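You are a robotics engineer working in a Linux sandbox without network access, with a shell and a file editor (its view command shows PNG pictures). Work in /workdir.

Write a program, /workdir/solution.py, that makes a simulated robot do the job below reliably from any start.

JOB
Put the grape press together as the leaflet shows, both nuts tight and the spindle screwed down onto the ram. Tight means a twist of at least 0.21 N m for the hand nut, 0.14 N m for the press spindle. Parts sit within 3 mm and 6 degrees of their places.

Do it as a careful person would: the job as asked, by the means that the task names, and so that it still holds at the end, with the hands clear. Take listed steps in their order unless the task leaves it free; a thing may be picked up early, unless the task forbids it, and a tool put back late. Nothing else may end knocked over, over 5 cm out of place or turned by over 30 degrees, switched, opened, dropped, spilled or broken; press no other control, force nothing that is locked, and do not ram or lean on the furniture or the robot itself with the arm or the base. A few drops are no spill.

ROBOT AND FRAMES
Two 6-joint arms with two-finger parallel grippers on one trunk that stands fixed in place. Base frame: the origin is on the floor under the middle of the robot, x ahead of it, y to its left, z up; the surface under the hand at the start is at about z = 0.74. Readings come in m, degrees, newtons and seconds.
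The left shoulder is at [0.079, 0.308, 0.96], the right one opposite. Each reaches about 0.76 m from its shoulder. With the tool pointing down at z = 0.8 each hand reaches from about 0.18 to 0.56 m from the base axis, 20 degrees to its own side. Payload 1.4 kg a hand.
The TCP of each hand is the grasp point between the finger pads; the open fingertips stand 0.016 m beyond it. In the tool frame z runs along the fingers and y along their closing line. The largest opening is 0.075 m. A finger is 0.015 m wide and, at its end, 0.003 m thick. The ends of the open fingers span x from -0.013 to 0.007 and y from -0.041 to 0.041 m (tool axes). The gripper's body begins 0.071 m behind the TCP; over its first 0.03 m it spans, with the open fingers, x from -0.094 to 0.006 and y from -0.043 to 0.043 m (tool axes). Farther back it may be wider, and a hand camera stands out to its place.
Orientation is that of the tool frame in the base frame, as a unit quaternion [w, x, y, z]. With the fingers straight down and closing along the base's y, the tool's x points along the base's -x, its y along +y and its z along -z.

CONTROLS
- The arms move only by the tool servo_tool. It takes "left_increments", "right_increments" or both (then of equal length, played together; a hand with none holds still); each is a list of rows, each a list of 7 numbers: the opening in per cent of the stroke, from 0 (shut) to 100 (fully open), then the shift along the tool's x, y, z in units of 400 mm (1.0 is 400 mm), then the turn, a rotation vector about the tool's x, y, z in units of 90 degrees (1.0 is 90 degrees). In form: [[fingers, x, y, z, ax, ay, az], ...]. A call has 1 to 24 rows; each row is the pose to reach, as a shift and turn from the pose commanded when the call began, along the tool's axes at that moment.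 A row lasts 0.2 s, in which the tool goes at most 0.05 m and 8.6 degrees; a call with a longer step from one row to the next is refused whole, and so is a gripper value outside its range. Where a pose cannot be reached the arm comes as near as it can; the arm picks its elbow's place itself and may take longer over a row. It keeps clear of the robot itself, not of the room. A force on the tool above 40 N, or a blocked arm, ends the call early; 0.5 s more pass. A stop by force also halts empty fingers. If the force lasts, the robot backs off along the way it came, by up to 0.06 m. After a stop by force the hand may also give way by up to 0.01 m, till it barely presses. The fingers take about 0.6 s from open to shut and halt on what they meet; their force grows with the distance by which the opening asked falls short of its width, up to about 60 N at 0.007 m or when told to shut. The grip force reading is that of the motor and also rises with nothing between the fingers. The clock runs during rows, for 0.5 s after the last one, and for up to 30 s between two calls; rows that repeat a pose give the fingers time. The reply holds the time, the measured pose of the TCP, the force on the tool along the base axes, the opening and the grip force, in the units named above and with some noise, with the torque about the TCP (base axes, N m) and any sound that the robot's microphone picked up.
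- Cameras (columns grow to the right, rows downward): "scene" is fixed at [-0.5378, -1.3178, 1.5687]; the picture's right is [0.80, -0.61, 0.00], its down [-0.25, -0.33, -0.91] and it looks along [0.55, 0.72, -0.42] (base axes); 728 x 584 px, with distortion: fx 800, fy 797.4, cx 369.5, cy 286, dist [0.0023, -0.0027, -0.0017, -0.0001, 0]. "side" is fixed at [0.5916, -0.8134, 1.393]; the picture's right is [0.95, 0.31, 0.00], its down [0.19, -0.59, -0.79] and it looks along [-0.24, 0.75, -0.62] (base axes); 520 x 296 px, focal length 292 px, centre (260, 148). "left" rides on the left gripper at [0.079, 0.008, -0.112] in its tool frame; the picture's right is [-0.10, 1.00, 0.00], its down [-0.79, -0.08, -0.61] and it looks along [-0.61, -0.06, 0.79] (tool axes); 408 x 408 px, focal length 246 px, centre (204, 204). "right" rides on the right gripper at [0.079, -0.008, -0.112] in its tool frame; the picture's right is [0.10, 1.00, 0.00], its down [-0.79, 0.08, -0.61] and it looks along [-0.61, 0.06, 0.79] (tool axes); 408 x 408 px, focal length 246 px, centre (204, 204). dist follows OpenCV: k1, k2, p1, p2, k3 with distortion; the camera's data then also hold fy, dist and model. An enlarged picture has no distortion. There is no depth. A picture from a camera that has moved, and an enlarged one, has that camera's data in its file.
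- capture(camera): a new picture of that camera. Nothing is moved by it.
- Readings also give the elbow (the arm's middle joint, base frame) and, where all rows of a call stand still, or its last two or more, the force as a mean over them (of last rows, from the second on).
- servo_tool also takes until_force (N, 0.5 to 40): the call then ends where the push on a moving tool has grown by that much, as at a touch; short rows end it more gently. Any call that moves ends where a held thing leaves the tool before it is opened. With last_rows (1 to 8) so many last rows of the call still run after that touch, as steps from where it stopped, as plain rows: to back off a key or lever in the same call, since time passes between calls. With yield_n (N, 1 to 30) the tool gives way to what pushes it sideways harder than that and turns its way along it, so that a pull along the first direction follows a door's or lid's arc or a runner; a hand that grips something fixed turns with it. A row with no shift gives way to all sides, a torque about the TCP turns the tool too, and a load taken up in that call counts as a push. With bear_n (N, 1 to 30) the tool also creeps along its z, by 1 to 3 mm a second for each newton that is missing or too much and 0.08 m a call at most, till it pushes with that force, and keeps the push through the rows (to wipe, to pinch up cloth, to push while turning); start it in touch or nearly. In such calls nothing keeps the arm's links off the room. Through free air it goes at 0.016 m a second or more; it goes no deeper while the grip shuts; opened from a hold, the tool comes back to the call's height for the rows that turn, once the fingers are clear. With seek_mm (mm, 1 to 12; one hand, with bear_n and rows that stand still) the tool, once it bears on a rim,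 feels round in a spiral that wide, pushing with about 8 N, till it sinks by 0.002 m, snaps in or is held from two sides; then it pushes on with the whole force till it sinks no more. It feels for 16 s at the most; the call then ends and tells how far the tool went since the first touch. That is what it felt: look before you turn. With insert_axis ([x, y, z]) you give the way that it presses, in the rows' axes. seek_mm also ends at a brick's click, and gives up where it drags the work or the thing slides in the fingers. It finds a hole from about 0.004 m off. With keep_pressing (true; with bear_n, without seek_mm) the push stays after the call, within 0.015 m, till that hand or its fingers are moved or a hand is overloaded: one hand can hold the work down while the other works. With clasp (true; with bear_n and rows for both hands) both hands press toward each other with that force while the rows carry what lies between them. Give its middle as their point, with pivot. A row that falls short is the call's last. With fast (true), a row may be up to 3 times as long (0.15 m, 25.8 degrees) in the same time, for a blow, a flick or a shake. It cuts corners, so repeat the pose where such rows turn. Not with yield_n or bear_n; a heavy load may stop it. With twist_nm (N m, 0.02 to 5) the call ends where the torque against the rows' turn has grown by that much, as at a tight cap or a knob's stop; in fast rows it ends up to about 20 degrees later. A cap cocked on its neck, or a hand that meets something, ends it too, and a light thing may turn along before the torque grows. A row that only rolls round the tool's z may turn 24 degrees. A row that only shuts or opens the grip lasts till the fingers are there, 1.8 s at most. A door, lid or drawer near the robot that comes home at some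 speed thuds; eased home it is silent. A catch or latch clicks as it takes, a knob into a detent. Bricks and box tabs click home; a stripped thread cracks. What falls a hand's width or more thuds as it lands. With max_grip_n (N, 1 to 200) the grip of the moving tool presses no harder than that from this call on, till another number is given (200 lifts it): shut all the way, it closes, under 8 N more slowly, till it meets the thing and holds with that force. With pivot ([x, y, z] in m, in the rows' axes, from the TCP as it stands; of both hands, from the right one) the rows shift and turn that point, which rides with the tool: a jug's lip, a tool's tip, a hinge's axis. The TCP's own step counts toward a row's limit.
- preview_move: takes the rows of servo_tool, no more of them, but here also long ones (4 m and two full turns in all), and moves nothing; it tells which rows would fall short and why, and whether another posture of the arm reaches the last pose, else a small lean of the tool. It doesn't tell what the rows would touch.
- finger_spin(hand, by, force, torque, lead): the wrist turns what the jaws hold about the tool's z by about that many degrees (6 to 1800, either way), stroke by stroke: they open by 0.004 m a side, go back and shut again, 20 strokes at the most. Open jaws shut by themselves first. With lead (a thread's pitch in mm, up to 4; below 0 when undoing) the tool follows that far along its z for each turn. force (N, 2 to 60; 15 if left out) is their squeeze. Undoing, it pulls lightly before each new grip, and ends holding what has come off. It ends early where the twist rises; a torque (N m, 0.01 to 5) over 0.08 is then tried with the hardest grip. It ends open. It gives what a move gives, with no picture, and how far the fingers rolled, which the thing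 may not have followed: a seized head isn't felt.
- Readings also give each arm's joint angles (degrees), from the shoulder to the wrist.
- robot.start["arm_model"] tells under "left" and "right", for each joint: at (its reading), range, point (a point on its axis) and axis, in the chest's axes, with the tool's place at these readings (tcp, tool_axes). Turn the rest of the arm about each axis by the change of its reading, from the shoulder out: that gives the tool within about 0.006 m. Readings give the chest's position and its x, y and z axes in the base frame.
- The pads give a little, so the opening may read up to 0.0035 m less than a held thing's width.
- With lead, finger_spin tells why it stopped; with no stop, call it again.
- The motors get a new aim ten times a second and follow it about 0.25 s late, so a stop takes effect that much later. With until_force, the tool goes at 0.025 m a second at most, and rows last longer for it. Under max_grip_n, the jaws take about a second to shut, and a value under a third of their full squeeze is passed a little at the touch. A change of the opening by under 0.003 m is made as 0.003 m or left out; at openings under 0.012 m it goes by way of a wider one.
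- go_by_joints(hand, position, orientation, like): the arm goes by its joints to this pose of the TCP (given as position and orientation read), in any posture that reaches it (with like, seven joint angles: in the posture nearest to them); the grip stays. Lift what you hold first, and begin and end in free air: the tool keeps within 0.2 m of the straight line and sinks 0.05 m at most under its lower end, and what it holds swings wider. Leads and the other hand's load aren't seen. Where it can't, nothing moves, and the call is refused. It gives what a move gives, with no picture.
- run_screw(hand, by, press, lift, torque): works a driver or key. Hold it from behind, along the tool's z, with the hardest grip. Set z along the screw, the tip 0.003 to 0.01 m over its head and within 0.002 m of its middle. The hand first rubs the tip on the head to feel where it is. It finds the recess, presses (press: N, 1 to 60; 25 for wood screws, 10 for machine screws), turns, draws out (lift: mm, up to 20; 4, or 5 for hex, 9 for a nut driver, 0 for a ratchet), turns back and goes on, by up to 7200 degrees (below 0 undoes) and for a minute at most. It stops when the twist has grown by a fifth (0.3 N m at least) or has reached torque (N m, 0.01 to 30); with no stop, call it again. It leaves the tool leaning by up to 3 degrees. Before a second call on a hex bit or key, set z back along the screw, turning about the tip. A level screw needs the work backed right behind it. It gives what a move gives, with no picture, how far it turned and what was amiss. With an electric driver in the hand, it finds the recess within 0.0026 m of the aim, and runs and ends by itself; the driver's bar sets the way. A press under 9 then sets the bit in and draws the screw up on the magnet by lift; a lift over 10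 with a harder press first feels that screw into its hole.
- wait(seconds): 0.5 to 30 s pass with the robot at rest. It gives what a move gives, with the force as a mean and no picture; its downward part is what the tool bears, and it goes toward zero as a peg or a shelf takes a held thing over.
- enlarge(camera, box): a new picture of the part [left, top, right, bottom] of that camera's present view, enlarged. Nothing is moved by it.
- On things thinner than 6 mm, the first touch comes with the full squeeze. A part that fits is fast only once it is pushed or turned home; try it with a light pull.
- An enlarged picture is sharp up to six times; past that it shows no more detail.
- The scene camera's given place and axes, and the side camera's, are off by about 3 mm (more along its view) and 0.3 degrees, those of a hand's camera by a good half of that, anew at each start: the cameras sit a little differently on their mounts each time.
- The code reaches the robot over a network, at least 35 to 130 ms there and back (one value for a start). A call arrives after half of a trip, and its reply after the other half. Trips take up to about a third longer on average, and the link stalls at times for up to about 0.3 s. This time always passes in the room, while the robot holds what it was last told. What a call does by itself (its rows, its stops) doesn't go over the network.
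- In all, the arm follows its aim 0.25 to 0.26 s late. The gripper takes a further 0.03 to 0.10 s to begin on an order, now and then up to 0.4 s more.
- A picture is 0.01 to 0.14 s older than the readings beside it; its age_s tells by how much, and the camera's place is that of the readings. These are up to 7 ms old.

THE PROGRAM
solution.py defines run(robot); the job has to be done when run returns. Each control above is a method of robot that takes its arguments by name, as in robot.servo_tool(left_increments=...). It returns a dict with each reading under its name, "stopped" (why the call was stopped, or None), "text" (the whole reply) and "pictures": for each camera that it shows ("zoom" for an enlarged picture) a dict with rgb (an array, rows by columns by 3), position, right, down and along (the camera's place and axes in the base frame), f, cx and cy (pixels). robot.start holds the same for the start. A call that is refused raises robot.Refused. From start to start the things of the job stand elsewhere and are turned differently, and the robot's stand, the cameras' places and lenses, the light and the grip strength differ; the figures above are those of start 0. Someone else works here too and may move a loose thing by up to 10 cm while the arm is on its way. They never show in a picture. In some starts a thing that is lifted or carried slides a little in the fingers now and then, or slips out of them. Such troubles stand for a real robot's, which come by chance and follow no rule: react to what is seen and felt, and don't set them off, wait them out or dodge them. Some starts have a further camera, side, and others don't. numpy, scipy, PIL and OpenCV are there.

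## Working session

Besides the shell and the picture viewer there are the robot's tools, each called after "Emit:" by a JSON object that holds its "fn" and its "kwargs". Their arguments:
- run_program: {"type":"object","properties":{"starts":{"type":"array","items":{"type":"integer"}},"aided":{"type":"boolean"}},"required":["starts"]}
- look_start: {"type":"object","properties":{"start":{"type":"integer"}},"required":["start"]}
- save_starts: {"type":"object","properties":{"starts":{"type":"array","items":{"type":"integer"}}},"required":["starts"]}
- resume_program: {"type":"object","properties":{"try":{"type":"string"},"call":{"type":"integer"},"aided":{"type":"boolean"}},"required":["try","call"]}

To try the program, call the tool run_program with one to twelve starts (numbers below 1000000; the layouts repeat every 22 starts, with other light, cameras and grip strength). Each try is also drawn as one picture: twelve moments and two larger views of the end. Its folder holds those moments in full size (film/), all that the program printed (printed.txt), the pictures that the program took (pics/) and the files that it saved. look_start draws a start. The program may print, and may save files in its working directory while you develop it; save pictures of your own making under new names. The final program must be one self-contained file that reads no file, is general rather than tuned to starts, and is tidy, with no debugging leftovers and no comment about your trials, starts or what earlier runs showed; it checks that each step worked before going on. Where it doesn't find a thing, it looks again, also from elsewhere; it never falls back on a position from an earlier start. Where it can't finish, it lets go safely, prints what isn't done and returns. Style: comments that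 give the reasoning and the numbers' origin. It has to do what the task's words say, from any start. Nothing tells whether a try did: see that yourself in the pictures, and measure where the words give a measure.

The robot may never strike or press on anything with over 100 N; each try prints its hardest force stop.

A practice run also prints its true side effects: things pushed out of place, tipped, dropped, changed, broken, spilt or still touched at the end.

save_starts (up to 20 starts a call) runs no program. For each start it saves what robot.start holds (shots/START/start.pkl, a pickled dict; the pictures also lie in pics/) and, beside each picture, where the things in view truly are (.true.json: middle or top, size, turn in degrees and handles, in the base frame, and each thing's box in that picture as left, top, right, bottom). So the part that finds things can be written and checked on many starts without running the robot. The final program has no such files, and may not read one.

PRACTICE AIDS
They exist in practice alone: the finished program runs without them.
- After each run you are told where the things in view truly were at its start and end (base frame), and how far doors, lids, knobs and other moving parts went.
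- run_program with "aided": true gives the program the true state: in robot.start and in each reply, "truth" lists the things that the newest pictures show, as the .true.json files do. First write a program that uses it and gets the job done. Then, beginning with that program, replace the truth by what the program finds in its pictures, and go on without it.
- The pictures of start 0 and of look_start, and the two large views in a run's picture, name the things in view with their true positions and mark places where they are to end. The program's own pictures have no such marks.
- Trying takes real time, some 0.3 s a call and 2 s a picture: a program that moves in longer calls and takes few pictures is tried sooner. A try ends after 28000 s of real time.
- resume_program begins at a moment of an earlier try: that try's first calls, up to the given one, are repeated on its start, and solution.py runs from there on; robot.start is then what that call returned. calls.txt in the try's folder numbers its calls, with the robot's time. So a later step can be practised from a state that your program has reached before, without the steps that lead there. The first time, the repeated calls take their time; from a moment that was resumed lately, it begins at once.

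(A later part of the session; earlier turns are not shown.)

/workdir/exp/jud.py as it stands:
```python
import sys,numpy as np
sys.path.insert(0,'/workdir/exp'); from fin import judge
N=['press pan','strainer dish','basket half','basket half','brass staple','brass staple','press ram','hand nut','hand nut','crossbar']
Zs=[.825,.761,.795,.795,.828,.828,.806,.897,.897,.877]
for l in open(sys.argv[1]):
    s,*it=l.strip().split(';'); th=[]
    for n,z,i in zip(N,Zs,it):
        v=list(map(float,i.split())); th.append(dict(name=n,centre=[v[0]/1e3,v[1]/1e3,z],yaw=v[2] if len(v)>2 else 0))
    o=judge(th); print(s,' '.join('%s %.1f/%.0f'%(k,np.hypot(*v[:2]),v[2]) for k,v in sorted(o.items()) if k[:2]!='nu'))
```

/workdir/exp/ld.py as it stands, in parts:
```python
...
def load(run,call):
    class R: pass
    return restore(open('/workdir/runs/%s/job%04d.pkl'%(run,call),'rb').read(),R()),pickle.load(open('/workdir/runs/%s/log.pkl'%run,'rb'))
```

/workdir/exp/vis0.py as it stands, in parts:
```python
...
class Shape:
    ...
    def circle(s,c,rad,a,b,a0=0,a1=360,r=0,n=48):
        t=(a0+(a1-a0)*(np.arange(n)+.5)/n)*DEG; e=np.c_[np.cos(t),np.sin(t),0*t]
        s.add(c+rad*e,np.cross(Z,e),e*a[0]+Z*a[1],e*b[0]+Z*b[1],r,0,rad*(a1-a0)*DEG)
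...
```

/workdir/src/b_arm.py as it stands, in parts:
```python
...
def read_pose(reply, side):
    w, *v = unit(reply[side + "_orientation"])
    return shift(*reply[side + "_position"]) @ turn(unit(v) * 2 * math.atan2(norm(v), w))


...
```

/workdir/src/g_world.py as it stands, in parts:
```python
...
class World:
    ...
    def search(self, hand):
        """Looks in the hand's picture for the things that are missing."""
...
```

```bash
cd /workdir && export OMP_NUM_THREADS=1 && cat > /tmp/b.txt <<'E'
104;473 52 -11;476 66;508 60 -11;443 73 169;490 141 169;460 -8 169;476 65;377 86;573 46;476 67 -11
105;370 149 -86;384 150;381 182 93;386 118 -86;459 155 93;459 155 93;386 151;390 50;377 250;383 151 -86
106;413 60 -160;417 47;387 36 -160;448 59 20;392 119 -160;444 -24 20;418 47;323 14;511 81;418 47 19
107;478 -20 -91;492 -21;491 12 88;490 -53 -91;415 -17 89;566 -23 89;492 -21;489 -120;494 80;491 -19 89
E
python3 exp/jud.py /tmp/b.txt; cmp solution.py old/final_clean.py && echo same; ls runs/043_start105 runs/043_start105/film | paste -s | cut -c1-400; ls runs/043_start105/pics | wc -l; ls runs/043_start105/pics | tail -4; sed -n '600,603p' runs/043_start105/calls.txt | cut -c1-200; grep -c -i "left the tool\|thud" runs/043_*/calls.txt; for r in 98 99 101 102 103 20 21; do echo "$r: $(grep -E 'SOUND|LOSE|TROUBLE' runs/042_start$r/say.txt | sed -E 's/ +/ /g' | cut -c1-62 | paste -s -d'|')"; done
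```

```text
104 bar 1.2/0 dish 0.6/0 h+1 0.9/0 h-1 1.0/0 ram 1.1/0 st+1 0.5/0 st-1 1.2/0
105 bar 1.3/0 dish 0.3/0 h+1 0.4/0 h-1 0.7/-1 ram 2.5/0 st+1 1.1/-1
106 bar 0.6/-1 dish 0.4/0 h+1 0.3/0 h-1 1.0/0 ram 0.6/0 st+1 1.3/0 st-1 0.4/0
107 bar 1.4/0 dish 0.8/0 h+1 1.1/0 h-1 1.5/-1 ram 0.8/0 st+1 2.4/0 st-1 1.5/0
same
runs/043_start105:	calls.txt	film	film.png	pics	printed.txt	solution.py		runs/043_start105/film:	00_0s.png	01_59s.png	02_129s.png	03_190s.png	04_300s.png	05_419s.png	06_659s.png	07_908s.png	08_1120s.png	09_1313s.png	10_1622s.png	11_1855s.png
674
984_left.json
984_left.png
985_zoom.json
985_zoom.png
600 859.5 s enlarge
601 861.0 s servo_tool
602 861.8 s go_by_joints
603 862.6 s go_by_joints
runs/043_start104/calls.txt:0
runs/043_start105/calls.txt:0
runs/043_start106/calls.txt:0
runs/043_start107/calls.txt:0
98: 
99: 
101: [1034] LOSE spindle [ 672.2 -449. 750.7]|[1034] TROUBLE the fingers didn't shut on the spindle as they 
102: [79] TROUBLE the left arm was stopped: stopped in row 10 (left|[81] LOSE strainer dish [339.4 124.1 790.1]|[1140] LOSE spindle [ 326.6 -310.4 759.2]|[1141] TROUBLE the spindle isn't seen where it should be
103: 
20: [393] LOSE spindle [ 670.3 -383.3 754.1]
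21: 
```

View /workdir/runs/043_start105/film.png

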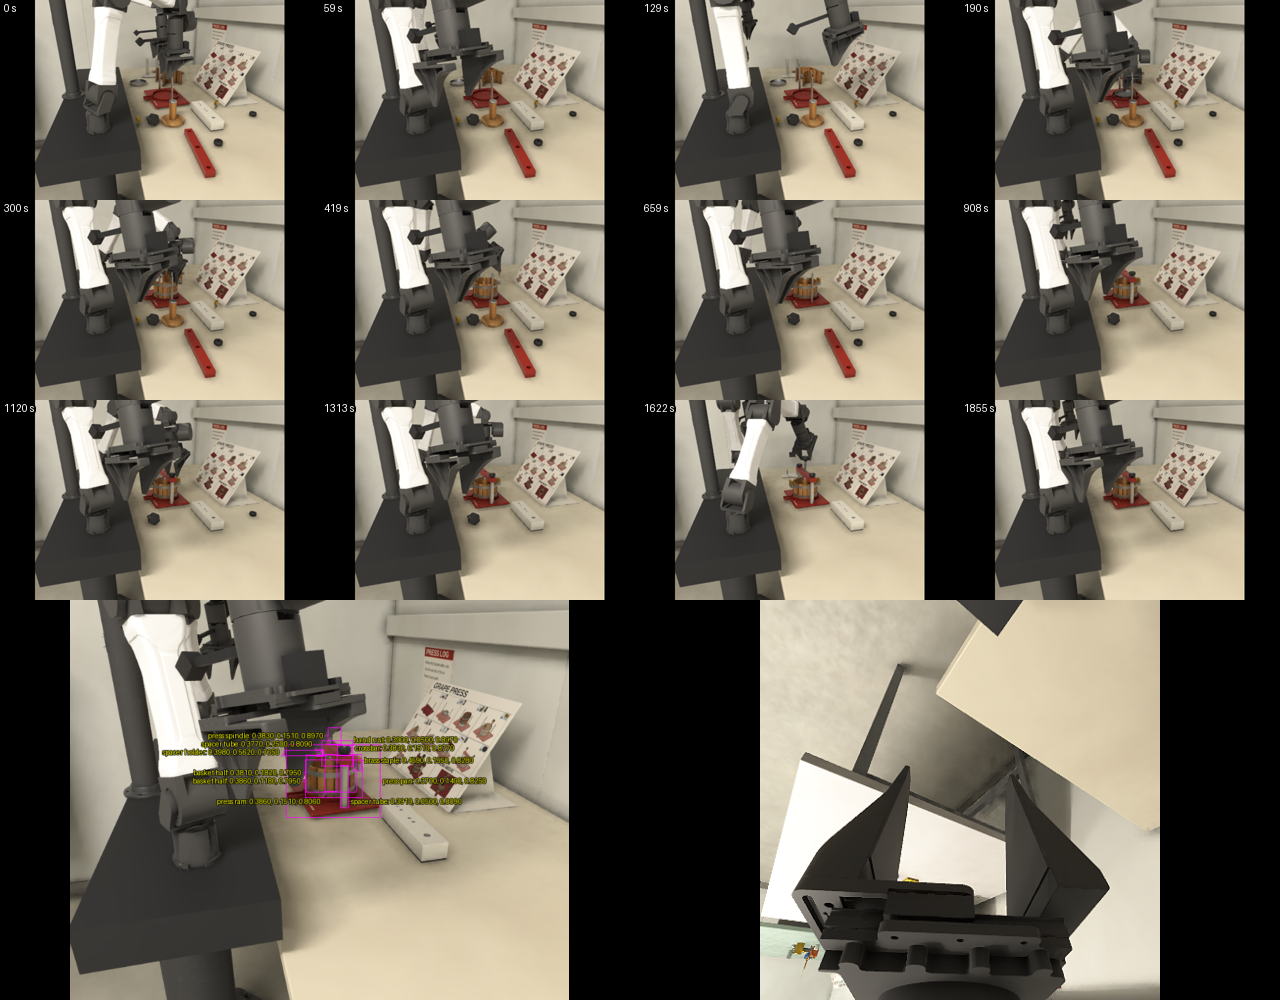

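```bash
cd /workdir && python3 - <<'E'
import glob,json,numpy as np,cv2,re
fs=sorted(glob.glob('runs/043_start105/pics/*.json'),key=lambda f:int(re.search(r'/(\d+)_',f[20:]).group(1)))
fs=[f for f in fs if 'true' not in f]
j=json.load(open(fs[-1])); print(list(j))
P=np.array([0.3077,0.1447,0.843]); out=[]
for f in fs[::-1]:
    j=json.load(open(f))
    try:
        d=P-np.array(j['position']); z=d@np.array(j['along']); u=j['cx']+j['f']*(d@np.array(j['right']))/z; v=j['cy']+j['f']*(d@np.array(j['down']))/z
    except Exception as e: continue
    im=cv2.imread(f[:-5]+'.png')
    if im is not None and z>0 and 25<u<im.shape[1]-25 and 25<v<im.shape[0]*0.75 and len(out)<60:
        cv2.circle(im,(int(u),int(v)),int(j['f']*0.025/z),(0,255,0),1); cv2.putText(im,f.split('/')[-1][:-5],(5,20),0,0.7,(255,0,0),2); out.append(cv2.resize(im,(400,400)))
print(len(out)); out=(out[:1]+out[3::10])[:6]; out+= [out[0]*0]*(6-len(out))
cv2.imwrite('mine/st105.png',np.vstack([np.hstack(out[:3]),np.hstack(out[3:])]))
E
```

```text
['position', 'right', 'down', 'along', 'f', 'cx', 'cy', 'age_s']
60
```

View /workdir/mine/st105.png

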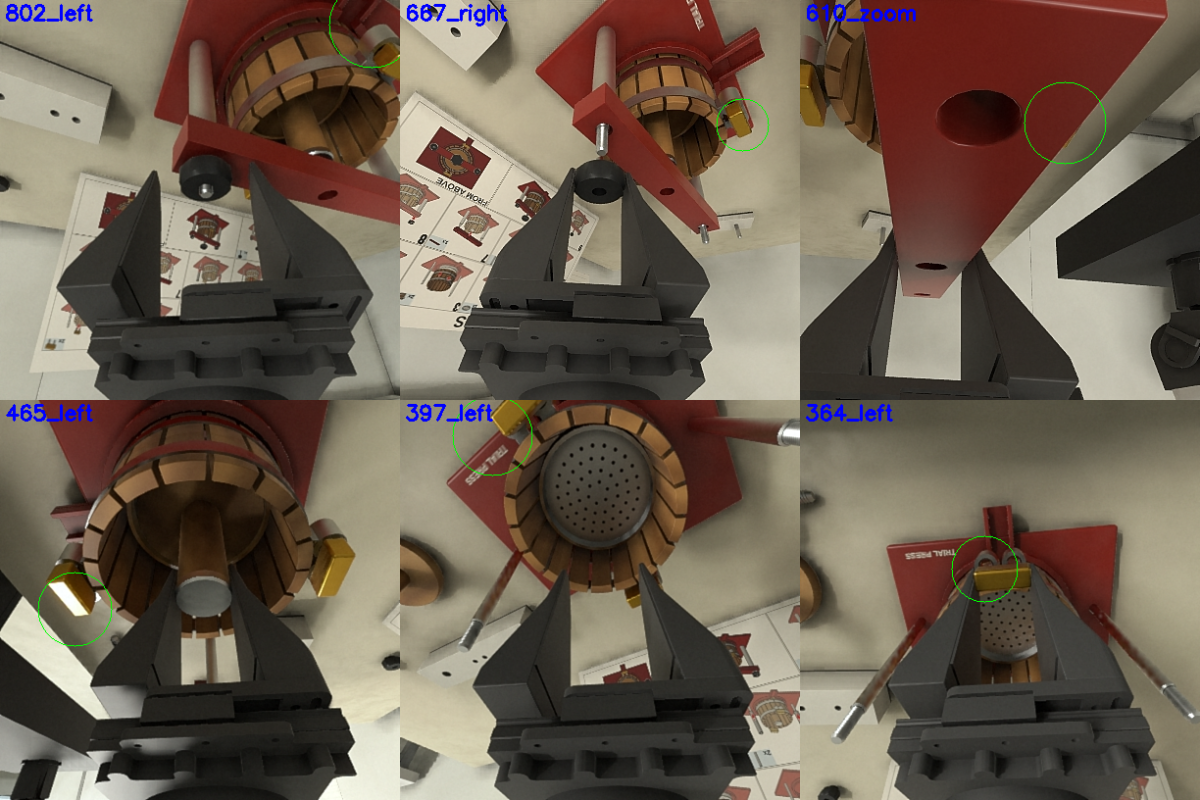

